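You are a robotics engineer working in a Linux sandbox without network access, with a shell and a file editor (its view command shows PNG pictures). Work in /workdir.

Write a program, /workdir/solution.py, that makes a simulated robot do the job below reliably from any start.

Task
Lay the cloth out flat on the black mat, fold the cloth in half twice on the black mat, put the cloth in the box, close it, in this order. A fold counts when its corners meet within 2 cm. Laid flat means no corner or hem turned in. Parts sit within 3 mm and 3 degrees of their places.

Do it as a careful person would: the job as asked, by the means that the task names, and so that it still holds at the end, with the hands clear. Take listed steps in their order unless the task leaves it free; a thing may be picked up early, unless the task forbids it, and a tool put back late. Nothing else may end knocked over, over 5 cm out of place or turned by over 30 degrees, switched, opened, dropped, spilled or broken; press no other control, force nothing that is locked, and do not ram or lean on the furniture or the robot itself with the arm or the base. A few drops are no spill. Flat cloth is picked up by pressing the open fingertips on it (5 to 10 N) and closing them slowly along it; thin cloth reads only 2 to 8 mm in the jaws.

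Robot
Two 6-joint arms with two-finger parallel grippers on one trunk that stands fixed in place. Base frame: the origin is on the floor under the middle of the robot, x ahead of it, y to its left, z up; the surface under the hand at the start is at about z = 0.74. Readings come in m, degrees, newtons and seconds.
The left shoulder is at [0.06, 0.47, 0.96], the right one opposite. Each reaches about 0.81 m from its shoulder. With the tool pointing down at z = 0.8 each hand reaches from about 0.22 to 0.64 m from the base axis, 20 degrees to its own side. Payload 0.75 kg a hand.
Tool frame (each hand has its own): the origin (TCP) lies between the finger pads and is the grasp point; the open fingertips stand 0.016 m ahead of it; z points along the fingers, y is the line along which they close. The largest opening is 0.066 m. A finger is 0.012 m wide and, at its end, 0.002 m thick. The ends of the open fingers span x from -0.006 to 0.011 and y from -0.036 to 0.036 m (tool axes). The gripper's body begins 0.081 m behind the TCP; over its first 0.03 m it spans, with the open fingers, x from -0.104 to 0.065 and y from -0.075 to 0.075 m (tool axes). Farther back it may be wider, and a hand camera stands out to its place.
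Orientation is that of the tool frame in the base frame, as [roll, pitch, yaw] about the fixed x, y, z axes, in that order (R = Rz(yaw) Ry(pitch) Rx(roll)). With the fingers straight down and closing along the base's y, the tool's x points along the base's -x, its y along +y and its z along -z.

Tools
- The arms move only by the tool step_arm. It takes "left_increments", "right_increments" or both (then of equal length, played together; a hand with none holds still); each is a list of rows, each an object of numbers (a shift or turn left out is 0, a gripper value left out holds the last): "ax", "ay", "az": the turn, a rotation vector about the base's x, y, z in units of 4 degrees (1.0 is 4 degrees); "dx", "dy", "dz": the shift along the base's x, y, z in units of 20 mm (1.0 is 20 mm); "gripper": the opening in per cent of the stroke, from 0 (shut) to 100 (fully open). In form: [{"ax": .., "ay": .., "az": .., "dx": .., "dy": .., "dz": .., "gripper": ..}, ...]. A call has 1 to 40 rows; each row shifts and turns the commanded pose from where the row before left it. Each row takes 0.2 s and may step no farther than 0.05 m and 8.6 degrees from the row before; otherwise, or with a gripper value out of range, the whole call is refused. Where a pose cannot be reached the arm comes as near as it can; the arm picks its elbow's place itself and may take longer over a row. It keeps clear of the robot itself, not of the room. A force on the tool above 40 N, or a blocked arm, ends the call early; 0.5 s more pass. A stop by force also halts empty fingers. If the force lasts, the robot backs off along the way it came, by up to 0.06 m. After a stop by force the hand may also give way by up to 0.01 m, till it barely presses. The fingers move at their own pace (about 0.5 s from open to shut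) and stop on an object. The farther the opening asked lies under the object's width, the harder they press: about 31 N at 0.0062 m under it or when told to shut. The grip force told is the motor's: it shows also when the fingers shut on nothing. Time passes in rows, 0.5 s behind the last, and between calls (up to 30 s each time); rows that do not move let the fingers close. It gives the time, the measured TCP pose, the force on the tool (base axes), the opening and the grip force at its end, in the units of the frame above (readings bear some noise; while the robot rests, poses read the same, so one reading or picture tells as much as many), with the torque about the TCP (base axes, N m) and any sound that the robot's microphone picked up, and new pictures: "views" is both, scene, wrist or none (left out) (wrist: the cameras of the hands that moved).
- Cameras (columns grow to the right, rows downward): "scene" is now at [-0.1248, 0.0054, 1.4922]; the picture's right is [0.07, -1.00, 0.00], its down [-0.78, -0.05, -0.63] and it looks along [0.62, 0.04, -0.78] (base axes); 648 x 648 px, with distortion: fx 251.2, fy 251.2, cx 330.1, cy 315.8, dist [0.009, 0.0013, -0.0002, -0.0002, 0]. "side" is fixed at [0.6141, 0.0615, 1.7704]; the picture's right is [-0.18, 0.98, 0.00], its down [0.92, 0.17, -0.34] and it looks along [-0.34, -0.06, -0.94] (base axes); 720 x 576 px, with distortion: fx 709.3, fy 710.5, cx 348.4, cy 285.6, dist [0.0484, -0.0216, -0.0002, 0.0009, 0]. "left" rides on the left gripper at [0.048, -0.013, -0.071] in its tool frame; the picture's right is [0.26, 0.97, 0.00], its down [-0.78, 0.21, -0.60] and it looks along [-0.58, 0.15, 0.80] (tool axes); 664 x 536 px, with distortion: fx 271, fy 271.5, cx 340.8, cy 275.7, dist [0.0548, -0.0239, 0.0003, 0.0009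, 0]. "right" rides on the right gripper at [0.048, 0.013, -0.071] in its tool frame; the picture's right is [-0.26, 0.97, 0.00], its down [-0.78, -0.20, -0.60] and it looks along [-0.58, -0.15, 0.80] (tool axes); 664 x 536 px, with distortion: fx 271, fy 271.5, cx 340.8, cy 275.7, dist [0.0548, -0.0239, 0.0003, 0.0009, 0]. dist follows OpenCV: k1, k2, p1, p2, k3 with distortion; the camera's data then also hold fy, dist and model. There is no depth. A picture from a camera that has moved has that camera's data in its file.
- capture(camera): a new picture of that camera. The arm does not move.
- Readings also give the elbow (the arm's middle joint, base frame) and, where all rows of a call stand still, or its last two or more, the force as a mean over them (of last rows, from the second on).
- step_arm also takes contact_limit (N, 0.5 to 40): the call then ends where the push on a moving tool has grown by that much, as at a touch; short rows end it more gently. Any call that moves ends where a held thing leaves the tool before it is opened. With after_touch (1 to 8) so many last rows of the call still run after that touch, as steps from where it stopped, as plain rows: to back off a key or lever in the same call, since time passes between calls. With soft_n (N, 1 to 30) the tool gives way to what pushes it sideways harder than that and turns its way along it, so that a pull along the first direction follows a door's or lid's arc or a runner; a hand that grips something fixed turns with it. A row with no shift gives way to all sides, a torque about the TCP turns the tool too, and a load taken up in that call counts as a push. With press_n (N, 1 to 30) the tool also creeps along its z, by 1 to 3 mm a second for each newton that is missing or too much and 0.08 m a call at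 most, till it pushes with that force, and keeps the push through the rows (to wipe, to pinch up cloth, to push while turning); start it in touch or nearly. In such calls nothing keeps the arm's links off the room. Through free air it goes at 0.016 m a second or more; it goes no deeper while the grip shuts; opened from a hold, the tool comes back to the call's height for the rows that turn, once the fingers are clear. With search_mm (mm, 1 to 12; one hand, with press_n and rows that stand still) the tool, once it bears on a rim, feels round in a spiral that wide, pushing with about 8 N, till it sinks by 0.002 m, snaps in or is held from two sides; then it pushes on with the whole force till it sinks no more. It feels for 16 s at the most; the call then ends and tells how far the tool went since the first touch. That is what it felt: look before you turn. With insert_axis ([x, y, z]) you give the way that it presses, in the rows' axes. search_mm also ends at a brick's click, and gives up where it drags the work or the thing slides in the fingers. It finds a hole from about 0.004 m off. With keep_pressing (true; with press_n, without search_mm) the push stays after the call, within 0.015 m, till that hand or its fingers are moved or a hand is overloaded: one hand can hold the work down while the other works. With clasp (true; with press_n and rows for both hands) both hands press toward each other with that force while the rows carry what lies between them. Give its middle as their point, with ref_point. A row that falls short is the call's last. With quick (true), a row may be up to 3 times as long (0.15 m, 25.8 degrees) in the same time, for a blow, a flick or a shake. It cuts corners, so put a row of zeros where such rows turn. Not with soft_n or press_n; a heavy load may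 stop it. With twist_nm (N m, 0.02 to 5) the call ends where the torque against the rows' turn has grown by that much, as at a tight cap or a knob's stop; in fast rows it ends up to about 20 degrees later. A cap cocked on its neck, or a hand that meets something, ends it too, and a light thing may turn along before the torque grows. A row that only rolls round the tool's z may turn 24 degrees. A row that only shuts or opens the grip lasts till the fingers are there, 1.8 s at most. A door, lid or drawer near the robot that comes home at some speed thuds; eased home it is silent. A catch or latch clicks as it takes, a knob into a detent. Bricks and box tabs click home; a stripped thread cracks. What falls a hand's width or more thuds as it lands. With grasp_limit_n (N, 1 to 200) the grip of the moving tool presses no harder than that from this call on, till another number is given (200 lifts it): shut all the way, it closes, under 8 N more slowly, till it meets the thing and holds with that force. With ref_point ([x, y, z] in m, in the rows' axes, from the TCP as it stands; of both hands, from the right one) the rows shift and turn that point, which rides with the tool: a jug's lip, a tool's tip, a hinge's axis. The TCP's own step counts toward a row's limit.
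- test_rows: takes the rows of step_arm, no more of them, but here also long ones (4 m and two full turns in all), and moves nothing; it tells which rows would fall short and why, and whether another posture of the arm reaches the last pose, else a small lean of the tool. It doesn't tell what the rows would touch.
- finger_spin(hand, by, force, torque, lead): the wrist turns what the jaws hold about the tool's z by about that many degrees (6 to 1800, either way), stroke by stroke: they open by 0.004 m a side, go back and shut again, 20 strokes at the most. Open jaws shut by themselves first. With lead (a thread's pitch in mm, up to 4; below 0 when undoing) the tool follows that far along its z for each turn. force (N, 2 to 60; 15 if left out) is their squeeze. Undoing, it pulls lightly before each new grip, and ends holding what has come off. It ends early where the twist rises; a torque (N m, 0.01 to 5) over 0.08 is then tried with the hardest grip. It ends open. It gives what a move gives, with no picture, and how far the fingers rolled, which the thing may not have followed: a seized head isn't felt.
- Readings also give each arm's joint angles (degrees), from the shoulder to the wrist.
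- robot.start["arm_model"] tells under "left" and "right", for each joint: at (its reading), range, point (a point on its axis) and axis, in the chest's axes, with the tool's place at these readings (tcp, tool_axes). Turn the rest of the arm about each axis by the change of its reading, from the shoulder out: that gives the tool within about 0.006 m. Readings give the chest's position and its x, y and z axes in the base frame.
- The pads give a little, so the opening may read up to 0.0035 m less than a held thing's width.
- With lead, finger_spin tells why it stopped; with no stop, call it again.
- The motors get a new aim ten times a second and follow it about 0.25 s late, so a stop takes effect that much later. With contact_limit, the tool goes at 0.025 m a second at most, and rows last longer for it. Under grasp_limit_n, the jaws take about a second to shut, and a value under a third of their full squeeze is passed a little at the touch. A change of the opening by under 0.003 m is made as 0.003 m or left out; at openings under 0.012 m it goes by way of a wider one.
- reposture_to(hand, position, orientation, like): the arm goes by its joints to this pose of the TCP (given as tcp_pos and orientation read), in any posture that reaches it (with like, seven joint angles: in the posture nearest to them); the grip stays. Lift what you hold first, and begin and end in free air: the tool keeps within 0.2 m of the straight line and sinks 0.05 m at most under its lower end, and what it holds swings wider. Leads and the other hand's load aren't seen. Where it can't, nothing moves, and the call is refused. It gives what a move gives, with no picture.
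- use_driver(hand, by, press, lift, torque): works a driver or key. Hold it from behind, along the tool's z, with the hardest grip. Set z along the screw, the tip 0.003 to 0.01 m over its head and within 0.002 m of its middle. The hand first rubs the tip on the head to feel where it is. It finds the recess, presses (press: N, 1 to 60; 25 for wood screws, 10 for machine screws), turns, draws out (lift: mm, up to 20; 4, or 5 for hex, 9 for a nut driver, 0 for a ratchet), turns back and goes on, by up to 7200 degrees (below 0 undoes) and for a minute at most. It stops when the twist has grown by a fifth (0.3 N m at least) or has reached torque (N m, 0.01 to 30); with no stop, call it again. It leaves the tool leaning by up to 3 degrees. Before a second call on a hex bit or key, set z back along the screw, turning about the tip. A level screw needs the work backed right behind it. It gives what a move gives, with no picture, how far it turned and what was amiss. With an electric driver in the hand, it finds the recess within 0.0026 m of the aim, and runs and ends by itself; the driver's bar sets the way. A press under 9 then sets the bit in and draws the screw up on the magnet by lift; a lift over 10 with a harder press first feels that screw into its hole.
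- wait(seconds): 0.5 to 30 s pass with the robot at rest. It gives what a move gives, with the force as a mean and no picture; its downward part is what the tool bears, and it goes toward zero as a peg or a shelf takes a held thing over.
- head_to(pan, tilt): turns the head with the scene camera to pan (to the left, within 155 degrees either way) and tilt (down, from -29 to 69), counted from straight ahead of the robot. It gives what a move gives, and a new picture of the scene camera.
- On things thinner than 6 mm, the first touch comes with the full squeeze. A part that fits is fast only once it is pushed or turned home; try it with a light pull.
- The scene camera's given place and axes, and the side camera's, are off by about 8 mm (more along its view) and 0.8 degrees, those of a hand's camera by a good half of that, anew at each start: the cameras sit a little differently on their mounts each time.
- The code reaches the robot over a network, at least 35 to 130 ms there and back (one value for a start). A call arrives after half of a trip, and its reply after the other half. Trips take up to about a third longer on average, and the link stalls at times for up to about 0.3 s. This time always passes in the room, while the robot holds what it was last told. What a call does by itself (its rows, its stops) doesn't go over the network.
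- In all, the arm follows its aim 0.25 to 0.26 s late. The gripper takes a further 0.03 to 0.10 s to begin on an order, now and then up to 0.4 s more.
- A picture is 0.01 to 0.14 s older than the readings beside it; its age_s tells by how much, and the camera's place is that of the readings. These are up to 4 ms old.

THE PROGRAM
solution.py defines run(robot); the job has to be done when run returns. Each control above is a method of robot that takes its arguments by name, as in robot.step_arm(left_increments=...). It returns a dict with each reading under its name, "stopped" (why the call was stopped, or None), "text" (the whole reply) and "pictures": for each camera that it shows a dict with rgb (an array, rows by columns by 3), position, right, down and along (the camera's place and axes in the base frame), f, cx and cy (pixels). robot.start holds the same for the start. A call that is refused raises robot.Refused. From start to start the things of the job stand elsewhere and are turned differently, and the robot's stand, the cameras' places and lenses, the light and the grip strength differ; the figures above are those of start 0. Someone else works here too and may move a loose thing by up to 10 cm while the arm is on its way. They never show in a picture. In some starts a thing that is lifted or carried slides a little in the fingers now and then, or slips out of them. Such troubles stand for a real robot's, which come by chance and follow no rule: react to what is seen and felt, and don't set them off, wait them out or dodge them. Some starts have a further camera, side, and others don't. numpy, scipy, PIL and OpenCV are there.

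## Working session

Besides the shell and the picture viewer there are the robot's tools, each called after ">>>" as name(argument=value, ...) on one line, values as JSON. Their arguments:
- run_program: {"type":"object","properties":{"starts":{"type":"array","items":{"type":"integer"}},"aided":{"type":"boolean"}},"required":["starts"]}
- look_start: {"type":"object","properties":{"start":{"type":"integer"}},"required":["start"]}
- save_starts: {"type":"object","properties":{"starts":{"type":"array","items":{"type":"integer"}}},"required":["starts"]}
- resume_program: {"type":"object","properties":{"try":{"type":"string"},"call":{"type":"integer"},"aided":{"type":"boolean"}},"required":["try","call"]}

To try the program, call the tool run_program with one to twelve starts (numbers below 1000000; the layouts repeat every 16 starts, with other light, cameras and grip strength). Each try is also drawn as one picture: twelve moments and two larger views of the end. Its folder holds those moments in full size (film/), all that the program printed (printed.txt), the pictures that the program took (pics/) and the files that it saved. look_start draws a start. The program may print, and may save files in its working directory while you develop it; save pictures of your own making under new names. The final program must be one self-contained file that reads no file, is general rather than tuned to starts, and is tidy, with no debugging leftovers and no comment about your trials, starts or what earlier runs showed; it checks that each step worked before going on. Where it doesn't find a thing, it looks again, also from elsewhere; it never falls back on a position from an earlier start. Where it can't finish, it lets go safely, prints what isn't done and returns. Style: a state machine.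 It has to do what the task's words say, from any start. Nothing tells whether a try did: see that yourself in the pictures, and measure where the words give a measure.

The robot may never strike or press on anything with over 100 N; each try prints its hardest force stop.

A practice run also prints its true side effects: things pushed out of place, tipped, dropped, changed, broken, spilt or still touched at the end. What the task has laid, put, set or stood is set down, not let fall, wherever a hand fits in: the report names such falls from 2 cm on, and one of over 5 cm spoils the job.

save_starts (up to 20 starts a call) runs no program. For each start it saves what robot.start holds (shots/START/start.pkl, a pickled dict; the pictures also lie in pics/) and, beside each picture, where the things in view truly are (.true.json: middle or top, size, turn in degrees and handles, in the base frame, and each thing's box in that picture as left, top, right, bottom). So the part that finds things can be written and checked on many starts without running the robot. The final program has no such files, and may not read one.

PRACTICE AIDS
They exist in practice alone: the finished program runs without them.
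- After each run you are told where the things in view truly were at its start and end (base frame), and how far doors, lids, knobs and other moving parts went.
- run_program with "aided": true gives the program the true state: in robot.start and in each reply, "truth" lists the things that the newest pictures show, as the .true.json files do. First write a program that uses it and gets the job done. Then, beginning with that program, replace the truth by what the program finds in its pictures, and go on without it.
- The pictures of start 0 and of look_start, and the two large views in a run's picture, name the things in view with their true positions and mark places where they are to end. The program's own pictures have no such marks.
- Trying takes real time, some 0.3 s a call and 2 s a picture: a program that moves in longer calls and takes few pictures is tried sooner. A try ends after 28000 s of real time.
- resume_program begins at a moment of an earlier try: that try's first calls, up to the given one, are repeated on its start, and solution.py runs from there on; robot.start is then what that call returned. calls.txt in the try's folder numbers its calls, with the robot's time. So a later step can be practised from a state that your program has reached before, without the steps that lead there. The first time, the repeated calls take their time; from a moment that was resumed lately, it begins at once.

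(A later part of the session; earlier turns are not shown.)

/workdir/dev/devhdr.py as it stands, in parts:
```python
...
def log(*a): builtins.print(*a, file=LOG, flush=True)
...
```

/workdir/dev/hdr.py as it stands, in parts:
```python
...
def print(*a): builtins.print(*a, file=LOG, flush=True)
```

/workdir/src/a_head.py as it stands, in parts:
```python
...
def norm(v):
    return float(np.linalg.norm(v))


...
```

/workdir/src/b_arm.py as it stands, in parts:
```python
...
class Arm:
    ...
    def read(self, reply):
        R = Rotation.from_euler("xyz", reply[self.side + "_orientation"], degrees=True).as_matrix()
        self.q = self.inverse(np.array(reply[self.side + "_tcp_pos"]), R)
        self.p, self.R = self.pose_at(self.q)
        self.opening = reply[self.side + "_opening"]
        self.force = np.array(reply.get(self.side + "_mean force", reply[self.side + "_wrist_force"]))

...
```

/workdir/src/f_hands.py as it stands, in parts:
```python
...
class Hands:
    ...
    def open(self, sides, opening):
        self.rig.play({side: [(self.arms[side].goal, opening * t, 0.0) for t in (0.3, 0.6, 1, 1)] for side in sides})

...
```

View /workdir/view/m.png

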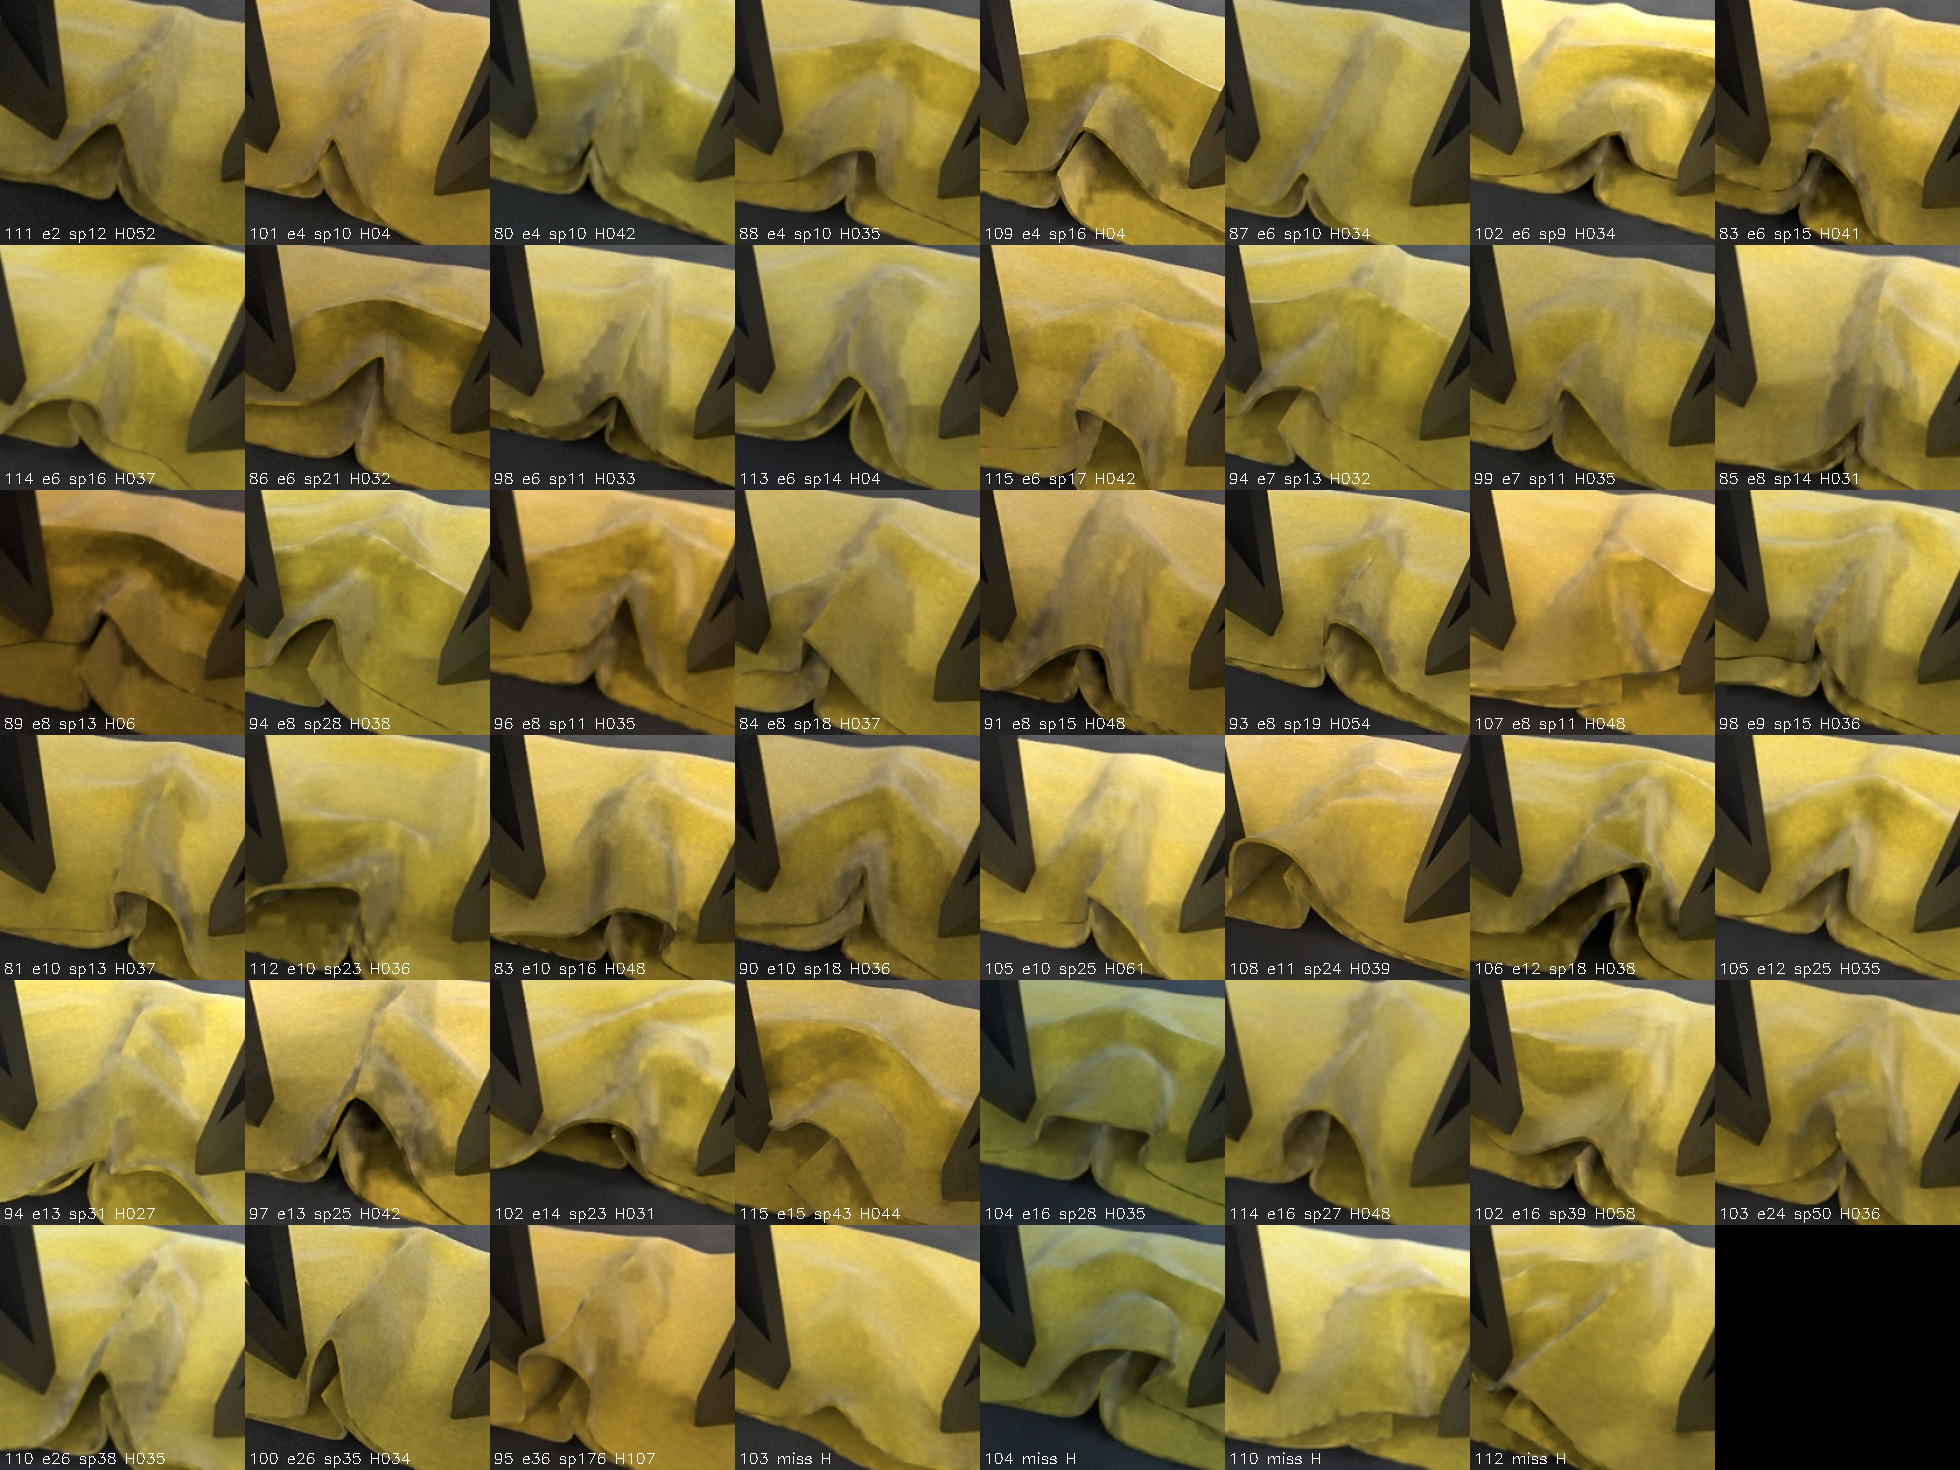

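```bash
cd /workdir && cat > dev/curl.py <<'P'
import sys,re,glob,json,numpy as np
def corners(l): return np.array(json.loads(l[l.index('[['):]))
rows=[]
for d in sorted(sum([glob.glob('runs/%s_*'%n) for n in sys.argv[1:]],[])):
    L=open(d+'/log.txt').read().split('\n')
    for i,l in enumerate(L):
        if l.startswith('== fold_twice'):
            j=next((k for k in range(i+1,len(L)) if L[k].startswith('== check_packet')),len(L))
            looks=[corners(x) for x in L[i::-1] if x.startswith('TRUTH look')]
            if len(looks)<2: continue
            c0,flat=looks[:2]
            if np.ptp(flat[:,0])<0.25: continue
            left=np.argsort(-c0[:,1])[:2]; right=np.argsort(-c0[:,1])[2:]
            o=[*left[np.argsort(-flat[left,0])],*right[np.argsort(-flat[right,0])]]
            g=lambda key,a=i,b=j:next((corners(x)[o] for x in L[a:b] if x.startswith('TRUTH '+key)),None)
            hang,look=g('hang'),g('look',j,j+6)
            if hang is None or look is None: continue
            box=g('box',j,j+45)
            f=lambda c:' '.join('%3.0f'%x for x in 1000*(c[:,2]-.74)) if c is not None else ' '*15
            sp=lambda c,n:1000*max(np.linalg.norm((a-b)[:n]) for a in c for b in c)
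            print(d[5:8],'%3s'%d.split('start')[1],'flat',f(flat[o]),'| strip',f(c0[o]),'| packet',f(look),'| box',f(box),'| %.0f %.0f'%(sp(look,2),sp(look,3)),'| hang x',' '.join('%3.0f'%x for x in 1000*(hang[:,0]-hang[:,0].mean())),'| X',' '.join('%3.0f'%x for x in 1000*(look[:,0]-look[:,0].mean())))
            rows.append(np.r_[flat[o][:,2],c0[o][:,2],look[:,2]]*1000-740)
r=np.array(rows); np.set_printoptions(precision=2,suppress=True,linewidth=200); print(r.mean(0)); print(np.corrcoef(r.T)[8:])
P
python3 dev/curl.py 093 095 096
```

```text
093  80 flat   9   1   1   3 | strip   1   1   9  14 | packet   1   6   1   1 | box   6  10   5   6 | 10 10 | hang x   2  11  -3 -11 | X   3  -0   2  -4
093  81 flat   1   1  11   8 | strip   1   1   1  13 | packet   6   7   4   1 | box   6  10  16   5 | 13 14 | hang x   2  12   1 -16 | X   5  -2   4  -8
093  83 flat   1   3   7   7 | strip   8  12   3  10 | packet  18  22   8   1 | box                 | 16 24 | hang x   7  12  -2 -18 | X   5  -3   5  -8
093  83 flat   5   8   1  11 | strip   1  12  10  18 | packet   1  14   1   1 | box                 | 15 20 | hang x   4  23 -13 -15 | X   4   1   2  -7
093  84 flat  10  14   9   3 | strip   1  15   8  18 | packet   7  25   9   1 | box   6  29   6   5 | 18 26 | hang x  -5  21  -3 -12 | X   5  -2   3  -6
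093  85 flat   1   1  10   8 | strip   6   4   1  11 | packet  15  14   7   1 | box  16  16  13   5 | 14 20 | hang x   5  12  -2 -16 | X   4   1   3  -9
093  86 flat   1   1   4  11 | strip   3   4   1  11 | packet  10   6   3   1 | box  15  12  10   5 | 21 21 | hang x   9   5   3 -16 | X   2  -3   4  -4
093  87 flat   1   1   1   2 | strip   6   6   6  16 | packet  16  16   1   1 | box  21  15   9   5 | 10 17 | hang x   9  16  -6 -18 | X   3  -2   2  -4
093  88 flat   3   1   3   9 | strip   1   3   1  15 | packet   5   7   3   1 | box   8  12   5   5 | 10 11 | hang x   9  13  -1 -20 | X   2  -1   3  -3
093  89 flat   1   1   1   8 | strip   5   4   4  22 | packet   9   9   1   1 | box  23  19   9   8 | 13 15 | hang x  21  24 -14 -31 | X   6  -1   1  -7
093  90 flat   8  10   4   9 | strip   1  14   8  11 | packet   3  21   1   1 | box                 | 18 22 | hang x   3  24  -6 -21 | X   6  -2   5  -8
093  91 flat   8   7  15   1 | strip   1  12   1   4 | packet   2  15   1   1 | box   6  19   5   5 | 15 19 | hang x   1  11   1 -14 | X   4  -2   4  -6
095 100 flat  13   1   7  11 | strip   1   2   1  16 | packet   2   6   4   1 | box                 | 35 35 | hang x   3   5   4 -13 | X  15  -7  12 -19
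095 101 flat  11   1   1  10 | strip   1   3   1  12 | packet   1   8   1   1 | box   7  13   6   5 | 10 10 | hang x   2  12  -0 -12 | X   3   0   1  -4
095 102 flat   1   7   5   6 | strip   2   7   4  12 | packet   8  10   4   1 | box                 | 23 23 | hang x  21  21 -15 -26 | X   8 -10   5  -4
095 102 flat  15   8   1   5 | strip   1   7   1   7 | packet   1  11   1   7 | box                 | 39 39 | hang x  -3  17  -4 -10 | X   6  12   4 -22
095 102 flat   9   8   1   4 | strip   1   7   9   7 | packet   4  16   3   2 | box  10  18   5   9 | 9 15 | hang x  -1  17  -8  -7 | X   2  -3   3  -3
095  93 flat   1   9   7   9 | strip   9  19   1  13 | packet  12  22   1   4 | box  16  23   5   5 | 19 23 | hang x   6  15  -6 -16 | X   4   2   5 -10
095  94 flat  19   7   8  10 | strip   1   7   1  15 | packet   3  18   9   1 | box                 | 28 29 | hang x  -3  33  -7 -22 | X   6  -4   2  -3
095  94 flat  17   9   9   1 | strip   1   9   1   4 | packet   2  16   2   1 | box                 | 13 19 | hang x  -7  31  -5 -18 | X   7  -3   0  -4
095  94 flat  12   4   7  10 | strip   1  10   1  15 | packet   2  17   7   1 | box                 | 31 31 | hang x   1  29 -10 -20 | X   7  -4   6  -9
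095  95 flat   1  12   8   1 | strip  10  14   1   1 | packet  19  13   1   9 | box                 | 176 176 | hang x -13  52 -65  24 | X  22 -13  14 -22
095  96 flat  12  12  11   1 | strip   1  17   1   2 | packet   4  21   3   1 | box  10  22  18   9 | 11 21 | hang x  -3  16  -2 -12 | X   3  -4   5  -3
095  97 flat  14  12   1  13 | strip   1  19   5  17 | packet   3  17   1   1 | box                 | 25 29 | hang x   1  21  -5 -17 | X   7 -12   6  -2
095  98 flat   6   1   8   6 | strip   1   2   1  16 | packet   6   7   4   1 | box  13  14  15   5 | 11 12 | hang x   3   7   2 -13 | X   4  -0   3  -6
095  98 flat   1   9   8  12 | strip   8  14   1  15 | packet  16  23  11   1 | box                 | 15 25 | hang x  15  15  -8 -22 | X   4  -4   5  -5
095  99 flat   1   1  16  13 | strip   5   4   1  20 | packet  17  11  14   1 | box  18  21  23   5 | 11 18 | hang x  12  14   2 -28 | X   5  -6   3  -2
096 104 flat   9  12   1   1 | strip   1  18   2   2 | packet   1  22   1   3 | box                 | 28 28 | hang x   0  21 -11 -10 | X   9  -6   7  -9
096 105 flat   1  14   3   5 | strip   7  16   1   6 | packet   8  20   4   1 | box                 | 25 32 | hang x  -6  31  -9 -16 | X   2  -1   9  -9
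096 105 flat  17   1   1   3 | strip   1   5   1   4 | packet   1   8   1   1 | box                 | 25 26 | hang x  -2  15  -5  -6 | X   8 -11   4  -1
096 106 flat   7   1  10   8 | strip   4   4   1  11 | packet  12   6  11   1 | box  16  11  15   5 | 18 19 | hang x  14   1  -1 -15 | X   6 -11   5  -1
096 107 flat   1   2   1   1 | strip   6   6   8   7 | packet  15  12   1   3 | box 162 185 163 171 | 11 16 | hang x   4  19  -7 -15 | X   5  -3   4  -5
096 108 flat   1   1  10   1 | strip   2   3   1   1 | packet  13   1   6   5 | box                 | 24 27 | hang x  11   0   1 -13 | X   7  -9   4  -2
096 109 flat   1   7  14  10 | strip  11  15   1  13 | packet  17  18   9   1 | box  17  18  17   5 | 16 23 | hang x  13  15  -1 -27 | X   1  -1   4  -3
096 110 flat  10   1   4  13 | strip   1   3   1  15 | packet   2   2   2   1 | box                 | 38 38 | hang x  11  12   1 -23 | X  14  -6  13 -21
096 111 flat  10   3   7  11 | strip   1  14   1  13 | packet   6  16   8   1 | box   8  16  10   5 | 12 17 | hang x  -0  13   0 -13 | X   1   0   0  -2
096 112 flat  11   1   8  15 | strip   1   2   1  19 | packet   2   8   5   1 | box   8  12  14   5 | 23 24 | hang x   1  14   6 -21 | X   7   3   2 -13
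096 113 flat   9  14   8  15 | strip   1  18   1  17 | packet   6  21   6   1 | box                 | 14 24 | hang x  -0  29  -0 -29 | X   4  -4   2  -3
096 114 flat  13   1   1   6 | strip   1   1   7  10 | packet   2   2   1   2 | box                 | 27 27 | hang x   2  12  -3 -12 | X   9  -7   7  -8
096 114 flat   4   1   1  10 | strip   1   8   6  13 | packet   4  11   1   1 | box                 | 16 16 | hang x   9  13  -4 -19 | X   4  -2   3  -3
096 115 flat   8   4   5   1 | strip   1   9   5   5 | packet   3  12   3  11 | box                 | 43 43 | hang x  -2  19  -4 -13 | X   6   8   7 -21
096 115 flat   7   9   9   9 | strip   1  11   5  19 | packet   8  18   2   4 | box  14  22  12  10 | 17 22 | hang x   5  17   3 -24 | X   1  -2   6  -4
[ 6.93  5.29  5.9   7.17  2.83  8.62  2.98 11.67  6.98 13.21  3.98  1.95]
[[-0.76 -0.05  0.38 -0.03  0.86  0.11 -0.14  0.02  1.    0.18  0.46  0.11]
 [-0.01  0.77  0.16 -0.04  0.28  0.86  0.09 -0.01  0.18  1.    0.19 -0.05]
 [-0.15 -0.05  0.64  0.35  0.27  0.02 -0.34  0.28  0.46  0.19  1.   -0.23]
 [-0.06  0.16 -0.06 -0.42  0.13  0.11  0.01 -0.45  0.11 -0.05 -0.23  1.  ]]
```

```bash
cd /workdir && cat > dev/stowd.py <<'P'
import sys,re,glob,json,numpy as np
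def corners(l): return np.array(json.loads(l[l.index('[['):]))
R=[]
for d in sorted(sum([glob.glob('runs/%s_*'%n) for n in sys.argv[1:]],[])):
    L=open(d+'/log.txt').read().split('\n')
    for i,l in enumerate(L):
        if l.startswith('== fold_twice'):
            j=next((k for k in range(i+1,len(L)) if L[k].startswith(('== spread','== fold','== return','== check_strip'))),len(L))
            looks=[corners(x) for x in L[i::-1] if x.startswith('TRUTH look')]
            c0,flat=looks[:2]
            if np.ptp(flat[:,0])<0.25: continue
            left=np.argsort(-c0[:,1])[:2]; right=np.argsort(-c0[:,1])[2:]
            l_,r_=left[np.argsort(-flat[left,0])],right[np.argsort(-flat[right,0])]
            o=[r_[1],r_[0],l_[0],l_[1]]   # bottom to top
            ways=[corners(x)[o] for x in L[i:j] if x.startswith('TRUTH way')]
            if len(ways)<2: continue
            look=[corners(x)[o] for x in L[i:j] if x.startswith('TRUTH look')][0]
            box=[corners(x)[o] for x in L[i:j] if x.startswith('TRUTH box')][0]
            out=[]; row=[]
            for c,h in ((look,45),(ways[0],-92),(box,-65)):
                u=np.array([np.cos(np.radians(h)),np.sin(np.radians(h))]); e=1000*(c[:,:2]-c[:,:2].mean(0))@np.c_[u,[-u[1],u[0]]]
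                out.append(' '.join('%3.0f'%x for x in e[:,0])+' /'+' '.join('%3.0f'%x for x in e[:,1])); row+=[*e[:,0],*e[:,1]]
            print(d[5:8],'%3s'%d.split('start')[1],' | '.join(out),[x.split()[-1] for x in L[i:j] if 'TAKEN' in x or 'MAT' in x], box[:,:2].mean(0).round(3))
            R.append(row)
R=np.array(R); np.set_printoptions(precision=0,suppress=True,linewidth=200)
print(np.median(R,0).reshape(3,8)); print(np.median(R[:,8:16]-R[:,:8],0),np.median(R[:,16:]-R[:,8:16],0))
P
python3 dev/stowd.py 093 095 096; grep -n "" runs/096_start107/shots.txt | sed -n 24,40p
```

```text
093  80  -4   1   5  -2 /  2  -1   2  -2 |  -1   2   3  -4 /  6  -0  -3  -2 |  -8   2   6   1 /  4  -5  -3   5 ['0.0043'] [0.424 0.305]
093  81  -3   1   5  -3 /  8  -5  -3  -1 |   2   6   1  -9 / 13  -3  -9   0 |  27  17 -13 -31 / 33   5 -22 -17 ['0.0022'] [0.4   0.291]
093  84   1  -4   6  -3 /  9  -8  -1   0 |   6  -1   1  -5 / 10  -6  -3  -1 |  11  -3   0  -8 / 20  -7  -7  -6 ['0.0033'] [0.407 0.334]
093  85  -8  -3   6   5 /  5  -7  -0   3 |  -2  -2   4  -0 /  8  -6  -4   2 |  -1   1   2  -3 / 15  -4  -7  -4 ['0.0037'] [0.454 0.325]
093  86  -3   4   8  -9 /  2  -2   5  -5 |   5   7   5 -16 /  6   2  -2  -7 |   2   6   1  -9 /  9   2  -3  -8 ['0.0036'] [0.462 0.319]
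093  87   0  -1   2  -1 /  6  -4  -3   1 |   1   1   1  -3 /  5  -4  -8   8 |   2   2   2  -7 / 14  -7  -9   3 ['0.0027'] [0.442 0.312]
093  88  -5   1   5  -2 / -0  -3   3  -0 |  -3   1   4  -2 /  4  -3  -2   1 |  -6   6   6  -7 /  9  -4  -1  -3 ['0.0043'] [0.478 0.332]
093  89  -4   1   4  -1 /  5  -0  -5  -0 |   2   4   1  -6 /  5  -2  -5   3 |   3   6   1 -10 /  9  -0  -8  -1 ['0.0039'] [0.436 0.32 ]
093  91   1   1   2  -4 / 10  -5  -4  -1 |  -4   1   3   0 / 13  -6  -6  -1 |  -1   2   3  -4 / 10  -4  -5  -1 ['0.0032'] [0.458 0.309]
095 101  -0  -0  -0   1 /  5  -2  -5   1 |   2   1  -2  -1 /  1  -4  -7  10 |   5   1  -2  -4 /  5  -2  -8   4 ['0.0056'] [0.423 0.317]
095 102  -3   1   5  -3 /  1  -4   2   1 |   7   4  -2  -8 / -0  -1  -3   4 |  14  -1  -5  -8 /  9  -6  -6   3 ['0.0', '0.0'] [0.395 0.285]
095  93 -11   8  -1   3 /  4   2  -6   1 |  -9   8  -6   7 /  5  -5  -3   3 | -12   6  -2   8 /  8  -0  -5  -2 ['0.01'] [0.441 0.304]
095  96  -1   3   5  -7 /  4  -4   1  -1 |   5   5   5 -15 /  3  -4  -7   9 |  10  11   7 -29 / 10  -3 -12   5 ['0.0019'] [0.438 0.3  ]
095  98  -2   0   1   1 /  6  -4  -4   1 |   6   3  -1  -8 /  7  -4 -11   8 |  10   8  -5 -12 /  9  -0 -14   5 ['0.0023'] [0.418 0.283]
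095  99   2   2   3  -8 /  4  -1  -3   0 |  10   3  -1 -12 /  7   2  -7  -2 |   6   2   3 -10 / 17   4 -10 -11 ['0.0031'] [0.453 0.314]
096 106  -2   2   8  -8 / -1  -6  -1   8 |   1   3   4  -7 / -1  -5  -4  11 |   4   4   6 -14 /  5  -0  -4  -1 ['0', '0.0', '0.0027'] [0.45  0.315]
096 107  -2   4   4  -6 /  5  -1  -2  -2 |   2   6   2  -9 /  6  -0  -5  -1 |   6   7  -5  -8 / -7   7  12 -12 ['6', '0.0032'] [0.373 0.382]
096 109   3   6  -5  -3 /  8   1  -7  -2 |  11  10 -10 -11 /  0  -3  -3   5 |   6   7  -4  -9 /  8   4 -10  -2 ['6', '0.0034'] [0.427 0.312]
096 111   3   1  -3  -1 /  5   1  -5  -1 |   9   4  -7  -5 /  7   1  -6  -1 |  -2   3   0  -2 / 13   2  -9  -7 ['0', '0.0026'] [0.451 0.308]
096 112 -15   5   2   7 /  3   2  -8   3 |  -3  14  -8  -3 /  8  -2  -9   2 |  11  10 -10 -12 / 11   5 -13  -3 ['6', '0.0033'] [0.432 0.312]
096 115   2   6   1  -8 /  8  -2  -0  -5 |   4   5  -0  -8 /  9  -2  -4  -4 |   1   6   2  -9 / 15   1  -5 -11 ['6', '0.0031'] [0.442 0.299]
[[-2.  1.  4. -3.  5. -2. -3. -0.]
 [ 2.  4.  1. -6.  6. -3. -5.  2.]
 [ 4.  6.  1. -8.  9. -0. -7. -2.]]
[ 5.  2. -3. -5.  1.  0. -3.  1.] [ 2.  1.  0. -3.  6.  2. -2. -5.]
24:way
25:way
26:box
27:box
28:14 spread 0.22
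29:15 spread 0.22
30:16 spread 0.60
31:17 spread 0.79
32:18 spread 0.79
33:19 spread 0.81
34:20 spread 0.99
35:laid
36:21 spread 0.99
37:ironed
38:22 spread 0.93
39:laid
40:23 spread 0.96
```

```bash
cd /workdir; ls; ls src dev | head -150; wc -l src/*
```

```text
__pycache__
dev
log.txt
old
pics
runs
shots
solution.py
src
start0
view
dev:
_state.py
arch.py
base.py
brief.py
cal1.py
cal2.py
cal3.py
common.py
corn.py
curl.py
cyc.py
devhdr.py
e1.py
e10.py
e11.py
e12.py
e13.py
e14.py
e15.py
e16.py
e17.py
e18.py
e19.py
e2.py
e20.py
e21.py
e22.py
e23.py
e24.py
e25.py
e26.py
e27.py
e28.py
e29.py
e3.py
e30.py
e31.py
e32.py
e33.py
e34.py
e35.py
e36.py
e37.py
e38.py
e39.py
e4.py
e40.py
e41.py
e42.py
e43.py
e44.py
e45.py
e46.py
e47.py
e48.py
e49.py
e5.py
e50.py
e51.py
e52.py
e53.py
e54.py
e55.py
e56.py
e57.py
e58.py
e6.py
e7.py
e8.py
e9.py
ear.py
final.sh
fitcoll.py
fitcoll2.py
flat.py
flips.py
fold.py
fr.py
fr2.py
full.py
hdr.py
hems.py
hemshots.py
iron.py
kin.py
lab.py
laid.py
last.sh
lg
lib0.py
miss.py
mk.sh
mkm.sh
mkr.sh
mock.py
mont.py
obs.py
off.py
pick.py
pk.py
replay.py
res
s.py
sh.py
sh2.py
sh3.py
sh4.py
sh5.py
stage.py
stages.py
stowd.py
t.py
t_box.py
t_cal.py
t_cal2.py
t_cal3.py
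t_col.py
t_fr.py
t_geo.py
t_handle.py
t_model.py
t_reach.py
tuck.py
tuck2.py
tuck3.py
u.py
v.py
w.py
x.py
y.py
y2.py
y3.py
z.py

src:
a_head.py
b_arm.py
c_rigid.py
d_room.py
e_sight.py
f_hands.py
g_box.py
g_spread.py
h_fold.py
i_job.py
z_run.py
    94 src/a_head.py
   353 src/b_arm.py
   223 src/c_rigid.py
   152 src/d_room.py
   329 src/e_sight.py
   224 src/f_hands.py
   145 src/g_box.py
   130 src/g_spread.py
   269 src/h_fold.py
   241 src/i_job.py
     4 src/z_run.py
  2164 total
```

```bash
cd /workdir; cat src/h_fold.py
```

```text
# ---------------------------------------------------------------- folding

class Folder:
    """Folds by lifting the fold line and laying the two halves down together, their corners trailing."""
    LAYER = 0.0012            # thickness of the cloth
    HANG = 0.92               # height of the fingertips while the halves hang free
    DESCENT = ((0.005, 0.891), (0.125, 0.860), (0.215, 0.79), (0.24, 0.765), (0.25, 0.753))       # distance gone and height
    FIRST, SECOND = np.array([0.208, -0.05]), np.array([0.572, 0.0])         # where each fold is hung before it is laid down
    TRAIL = 38.0              # tilt of the fingers at the end of the second fold
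    OPENING, LEAN = 0.052, 16                   # of the fingers that take two hems at once
    PUSH, BACK = 0.026, 0.010                   # how far they push the upper hem away, and draw it back
    INSET, CREST = 0.007, 0.010                 # how far in they pinch the lower hem, and how high they take its ridge
    FOLD_BITE = (0.005, 0.044)                  # on a folded edge: how far in, and how wide
    EAR_TILT, EAR_BACK, EAR_HEIGHT = 25.0, 0.011, 0.016        # how the corner to be taken again is bent up
    TAIL = 0.17               # from the held corner to the point about which the folded cloth swings
    SWING = ((0.0, 0.165, 0.785), (0.08, 0.163, 0.80), (0.26, 0.168, 0.80), (0.45, 0.173, 0.80),
             (0.63, 0.172, 0.82), (0.82, 0.168, 0.84), (1.0, 0.172, 0.84))      # share of the swing, reach and height
    WAY_IN = 115.0            # heading of the box's diagonal along which the cloth is drawn in
    ENTRY = ((-0.094, -0.02, 0.835, 0.0), (-0.03, 0.008, 0.83, 0.1), (0.044, 0.012, 0.825, 0.5),
             (0.086, 0.0, 0.81, 0.9), (0.082, 0.0, 0.765, 1.0))                 # along that diagonal, beside it, height and share of the turn

    def __init__(self, rig, room, hands):
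        self.rig, self.room, self.hands = rig, room, hands
        self.tail = None          # a point near the four free corners of the folded cloth
        self.ear = np.zeros(2)  #dev

    def apex(self, square):
        """Which corner of the folded cloth is the one where both folds cross."""
        return (int(np.linalg.norm(square.corners - self.tail, axis=1).argmin()) + 2) % 4

    def lay(self, start, way, trail=0.0):
        """Carries the held fold line to `start`, turns it across `way` and lays it down along that.

        On the way down the fingers tilt back by `trail` degrees, since layers that bend together shift on each other.
        """
        hands = self.hands
        tips = {side: hands.tip(side)[:2] for side in SIDES}
        middle = (tips["left"] + tips["right"]) / 2
        tips = {side: tip + unit(tip - middle) * 0.002 for side, tip in tips.items()}
        twist = wrap(90.0 - heading(tips["left"] - tips["right"]))
        course = [(middle, 0.80, 0.0, 0.0), (middle, self.HANG, 0.0, 0.0), (start, self.HANG, twist, 0.0)]
        course += [(start + way * gone, z, twist, trail * min(1.0, gone / 0.2)) for gone, z in self.DESCENT]
        ways = {side: [(at_height(point, z) + rot_z(angle) @ at_height(tips[side] - middle, 0.0), hands.closing(side) + angle,
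                        at_height(across(way), 0.0) * tilt) for point, z, angle, tilt in course] for side in SIDES}
        hands.carry({side: points[:3] for side, points in ways.items()}, step=0.015, rest=2)
        JOB.truth('hang %s' % [self.rig.arms[k].opening for k in SIDES]); JOB.side_shot('hang')  #dev
        hands.carry({side: points[3:] for side, points in ways.items()}, step=0.015, rest=2)
        JOB.truth('laid %s %s' % ([self.rig.arms[k].opening for k in SIDES], [self.rig.arms[k].R[:, 2].round(2) for k in SIDES]))  #dev

    def once(self, square):
        """Folds the flat cloth across the middle of its left and right hems."""
        corners = square.corners
        middles = {"left": (corners[0] + corners[3]) / 2, "right": (corners[1] + corners[2]) / 2}
        line = unit(middles["left"] - middles["right"])
        grips = self.room.together(*[self.room.grips(side, middles[side] - SIGN[side] * line * 0.010, heading(across(line)), 0.046)
                                     for side in SIDES], 0.04)
        if not grips:
            raise Trouble("the hems are out of reach")
        self.hands.approach(grips)
        if self.hands.pinch(grips, tries=3):
            self.lay(self.FIRST, direction(0.0))
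        self.hands.let_go(SIDES)

    def heel_axes(self, point, line, lean):
        """The left hand closing across this line, its fingers pointing a little along it."""
        return turn(at_height(across(line), 0.0) * -lean) @ hand_axes(self.room.natural("left", point, heading(across(line))))

    @staticmethod
    def heel(R):
        """The edge of the leaning fingertips that touches, from the TCP."""
        return R @ [0.008 if R[2, 0] < 0 else -0.004, 0.0, TIP]

    def heel_height(self):
        arm = self.rig.arms["left"]
        return (arm.p + self.heel(arm.R))[2]

    def heel_pose(self, point, R):
        return at_height(point, TABLE + 0.002) - self.heel(R), R

    def feel(self, point, R, within):
        """Sets the heel of the left fingers down to within so much of this point; returns its height."""
        arm, aim = self.rig.arms["left"], point
        for _ in range(3):
            if self.hands.tip("left")[2] < TABLE + 0.02:
                self.rig.go({"left": raised(self.hands.pose("left"), 0.03)})
            self.hands.touch_down({"left": self.heel_pose(aim, R)})
            heel = arm.p + self.heel(arm.R)
            miss = heel[:2] - point
            if abs(miss @ unit(R[:2, 0])) < within and norm(miss) < within + 0.002:
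                break
            aim = aim - 0.5 * miss
        log('  FEEL', (1000 * miss).round(1), round(1000 * (heel[2] - TABLE), 2), arm.force, 'roll %.2f' % math.degrees(arm.R[2, 1]))  #dev
        return heel[2]

    def level(self, point, R):
        """Finds by touch how the open left fingers stand level on the mat at this point; returns their axes and the mat's height."""
        arm, heights, slopes = self.rig.arms["left"], [], []
        axis = unit(np.cross(R[:, 1], UP))
        for roll in (2.5, -2.5):
            heights.append(self.feel(point, turn(axis * roll) @ R, 0.006))
            slopes.append(arm.R[2, 1])
        half = arm.opening / 2 + 0.001
        error = ((heights[0] - heights[1]) / half - sum(slopes)) / 2
        log('  LEVEL %.2f' % math.degrees(error), np.degrees(slopes))  #dev
        return turn(axis * -math.degrees(error)) @ R, heights[0] - half * (slopes[0] + error)

    def layers_at(self, square, k):
        """Feels how many layers lie a little way in from this corner."""
        corner, out = square.corners[k], square.outward[k]
        R = self.heel_axes(corner, out, 20)
        self.rig.park(["right"])
        self.hands.approach([Grip("left", self.heel_pose(corner + out * 0.008, R), None, 0.0, 0.0)])
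        mat, top = (self.feel(corner - out * inset, R, within) for inset, within in ((-0.008, 0.004), (0.018, 0.002)))
        self.hands.lift_off(["left"])
        log('  THICK %.2f' % ((top - mat) / self.LAYER)); JOB.truth('felt')  #dev
        return (top - mat) / self.LAYER

    def take_hems(self, hem, line):
        """The left hand takes both layers of the strip at this point of its hems; True if it holds them.

        A pinch gathers only the layer that the fingers rest on. So the upper hem is pushed back and the lower one
        is pinched into a ridge; then the upper one is drawn back over that ridge and gathered round it.
        """
        hands, R = self.hands, self.heel_axes(hem, line, self.LEAN)
        if self.room.clearance(*self.heel_pose(hem - line * 0.009, R), self.OPENING) < 0.003:
            raise Trouble("there is no room at the hems")
        self.rig.park(["right"])
        hands.approach([Grip("left", self.heel_pose(hem, R), None, self.OPENING, 0.0)])
        R, mat = self.level(hem - line * 0.012, R)
        for push in (self.PUSH, 0.012, 0.012):
            self.feel(hem + line * (0.016 if push == self.PUSH else 0.022), R, 0.005)
            hands.press(["left"], 6.0)
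            hands.shove({"left": line * push}, 6.0)
            layers = round((self.feel(hem + line * self.INSET, R, 0.002) - mat) / self.LAYER)
            log('  LAYERS', layers); JOB.wide('left', 'layers %d' % layers)  #dev
            if layers <= 1:
                break
        hands.shut(["left"])
        hands.keep_going({"left": [raised(hands.pose("left"), 0.004)]}, step=0.01)
        log('  SHUT', self.rig.arms['left'].opening); JOB.wide('left', 'first'); JOB.truth('first')  #dev
        hands.open(["left"], self.OPENING)
        self.feel(hem + line * 0.027, R, 0.004)
        JOB.wide('left', 'again')  #dev
        hands.press(["left"], 6.0)
        hands.shove({"left": -line * self.BACK}, 6.0)
        JOB.wide('left', 'back')  #dev
        crest = raised(hands.pose("left"), mat + self.CREST - self.heel_height())
        self.rig.go({"left": raised(crest, 0.010)})
        self.rig.go({"left": raised(crest, 0.010)}, opening=0.028, rest=2)
        self.rig.settle({"left": crest}, step=0.005)
        log('  CREST', hands.tip('left'), round(1000 * (self.heel_height() - mat), 1)); JOB.wide('left', 'crest')  #dev
        hands.shut(["left"], 0.0)
        hands.keep_going({"left": [raised(hands.pose("left"), 0.003)]}, step=0.01)
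        log('  HEMS', self.rig.arms['left'].opening); JOB.wide('left', 'held'); JOB.truth('held')  #dev
        return hands.holds("left")

    def take_fold(self, point, line):
        """The right hand comes in low beside the left one and pinches the strip's folded edge; True if it holds it."""
        rig, room, along = self.rig, self.room, across(line)
        tip = at_height(self.hands.tip("left"), TABLE + 0.012)
        lefts = [Grip("left", with_tip(tip, hand_axes(heading(along), lean)), heading(along), 0.0, 0.4 * lean) for lean in range(self.LEAN, 52, 3)]
        lefts = [grip for grip in lefts if rig.arms["left"].margin(*grip.pose) > 3.0 and room.clearance(*grip.pose) > 0.006]
        grips = room.together(lefts, room.grips("right", point - line * self.FOLD_BITE[0], heading(along), self.FOLD_BITE[1]), 0.040)
        if not grips:
            raise Trouble("the folded edge is out of reach")
        left, right = grips
        self.hands.keep_going({"left": [left.pose]}, step=0.01)
        rig.swing({"right": raised(moved(right.pose, -along * 0.10), 0.06)}, right.opening, rest=0)
        rig.follow({"right": [raised(moved(right.pose, -along * 0.07), 0.035), raised(right.pose, 0.025)]}, rest=0)
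        JOB.truth('leaned %d %d' % (lean_of(left.pose), lean_of(right.pose)))  #dev
        return self.hands.pinch([right], tries=3, deeper=line * -0.005)

    def twice(self, outline, square):
        """Folds the strip across the middle of its hems, which are near, and of its folded edge."""
        along = unit(square.corners[0] + square.corners[3] - square.corners[1] - square.corners[2])
        line = -across(along)
        depths = (outline.rim[np.abs((outline.rim - square.middle) @ along) < 0.03] - square.middle) @ line
        hem, fold = (square.middle + line * np.median(part) for part in (depths[depths < 0], depths[depths > 0]))
        self.tail = self.SECOND + np.array([-0.35, 0.25]) * CLOTH
        if not self.take_hems(hem, line):
            self.hands.let_go(["left"])
        elif self.take_fold(fold, line) and self.hands.holds("left"):
            self.lay(self.SECOND, direction(180.0), self.TRAIL)
            self.raise_ear()
            self.hands.let_go(SIDES)
        else:
            self.hands.let_go(SIDES)

    def raise_ear(self):
        """Creases the corner that the right hand holds so that it stands up, to be taken again by its faces."""
        hands = self.hands
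        tip, tilt = hands.tip("right")[:2] - [self.EAR_BACK, 0.0], np.array([0.0, self.EAR_TILT, 0.0])
        hands.carry({"right": [(at_height(tip, TABLE + height), hands.closing("right"), tilt) for height in (self.EAR_HEIGHT, 0.007)]})
        hands.press(["right"], 8.0)
        log('  EAR', hands.tip('right'), self.rig.arms['right'].R[:, 2], self.rig.arms['right'].opening); JOB.truth('ear')  #dev
        self.ear = hands.tip("right")[:2]  #dev
        self.rig.go({"right": raised(hands.pose("right"), 0.005)})

    def mat_at(self, point, closing):
        """The height at which the left fingertips meet the bare mat at this point."""
        for grip in self.room.grips("left", point, closing, 0.0)[:1]:
            self.hands.approach([grip])
            self.hands.touch_down({"left": grip.pose})
            height = TABLE + (self.rig.arms["left"].p - grip.pose[0])[2]
            log('  MAT %.1f' % (1000 * (height - TABLE)), round(lean_of(grip.pose)))  #dev
            self.hands.lift_off(["left"])
            return height
        return TABLE

    def take_apex(self, square, k):
        """The left hand takes the corner where both folds cross: by its ear, else with a pinch. True if it holds it."""
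        hands, corner = self.hands, square.corners[k]
        spine, inward = (unit(square.corners[(k + way) % 4] - corner) for way in (-1, 1))
        log('  EAROFF', ((self.ear - corner) @ np.c_[spine, inward] * 1000).round())  #dev
        self.rig.park(["right"])
        mat = self.mat_at(corner + square.outward[k] * 0.022, heading(inward))
        for along in (0.013, 0.019):
            for grip in self.room.grips("left", corner + inward * 0.015 + spine * along, heading(inward), 0.036, height=mat + 0.0055)[:1]:
                grip.pose = with_tip(tip_of(grip.pose), turn(at_height(spine, 0.0) * -10.0) @ grip.pose[1])
                hands.approach([grip])
                self.rig.settle({"left": grip.pose}, step=0.008)
                hands.shut(["left"], 0.0)
                hands.keep_going({"left": [raised(hands.pose("left"), 0.012)]}, step=0.01)
                log('  TAKEN', self.rig.arms['left'].opening)  #dev
                if hands.holds("left"):
                    return True
                hands.let_go(["left"])
        grips = self.room.grips("left", corner - square.outward[k] * 0.017, heading(across(square.outward[k])), 0.056)[:1]
        if not grips:
            raise Trouble("the folded cloth is out of reach")
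        hands.approach(grips)
        return hands.pinch(grips, tries=2)

    def stow(self, square):
        """Swings the folded cloth round on the mat and draws it over the rim into the box.

        It trails behind the corner where both folds cross, so that its layers stay on each other.
        """
        hands, box, k = self.hands, self.room.places["box"], self.apex(square)
        if self.take_apex(square, k):
            out, first = heading(square.outward[k]), hands.closing("left")
            self.tail = hands.tip("left")[:2] - direction(out) * self.TAIL
            into = self.WAY_IN + wrap(box[2] + 45.0 - self.WAY_IN, 90.0)
            swing = wrap(heading(box[:2] - direction(into) * 0.10 - self.tail) - out)
            turning = [(at_height(self.tail + direction(out + swing * t) * reach, z), first + swing * t) for t, reach, z in self.SWING]
            bend = wrap(into - out - swing)
            entering = [(at_height(box[:2] + direction(into) * gone + across(direction(into)) * (0.009 * t - wide * bend / 40.0), z),
                         first + swing + bend * t) for gone, wide, z, t in self.ENTRY]
            for way in (turning, entering):
                if hands.holds("left"):
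                    hands.carry({"left": way}, 0.014, without=("inside",))
                    JOB.truth('way %s' % self.rig.arms['left'].opening); JOB.box_side('way')  #dev
        hands.let_go(["left"], 0.024)

    def retrieve(self, spots):
        """Pinches the cloth at the most central of these spots in the box and takes it back to the mat."""
        hands, box = self.hands, self.room.places["box"]
        covered = (np.linalg.norm(spots[:, None] - spots[None, ::4], axis=2) < 0.025).sum(1)
        spot = spots[np.argmax(covered / covered.max() - 8.0 * np.linalg.norm(spots - box[:2], axis=1))]
        grips = self.room.grips("left", spot, box[2], 0.05, leeway=45, height=TABLE + 0.004, without=("inside",))
        if not grips:
            raise Trouble("the cloth in the box is out of reach")
        hands.approach(grips[:1])
        if hands.pinch(grips[:1], tries=2):
            way = (at_height(spot, 0.90), at_height(spot, 1.08), (0.46, 0.0, 1.08), (0.45, -0.02, 0.95), (0.36, 0.06, 0.755))
            hands.carry({"left": [(point, hands.closing("left")) for point in way]}, without=("inside",))
        hands.let_go(["left"])
```

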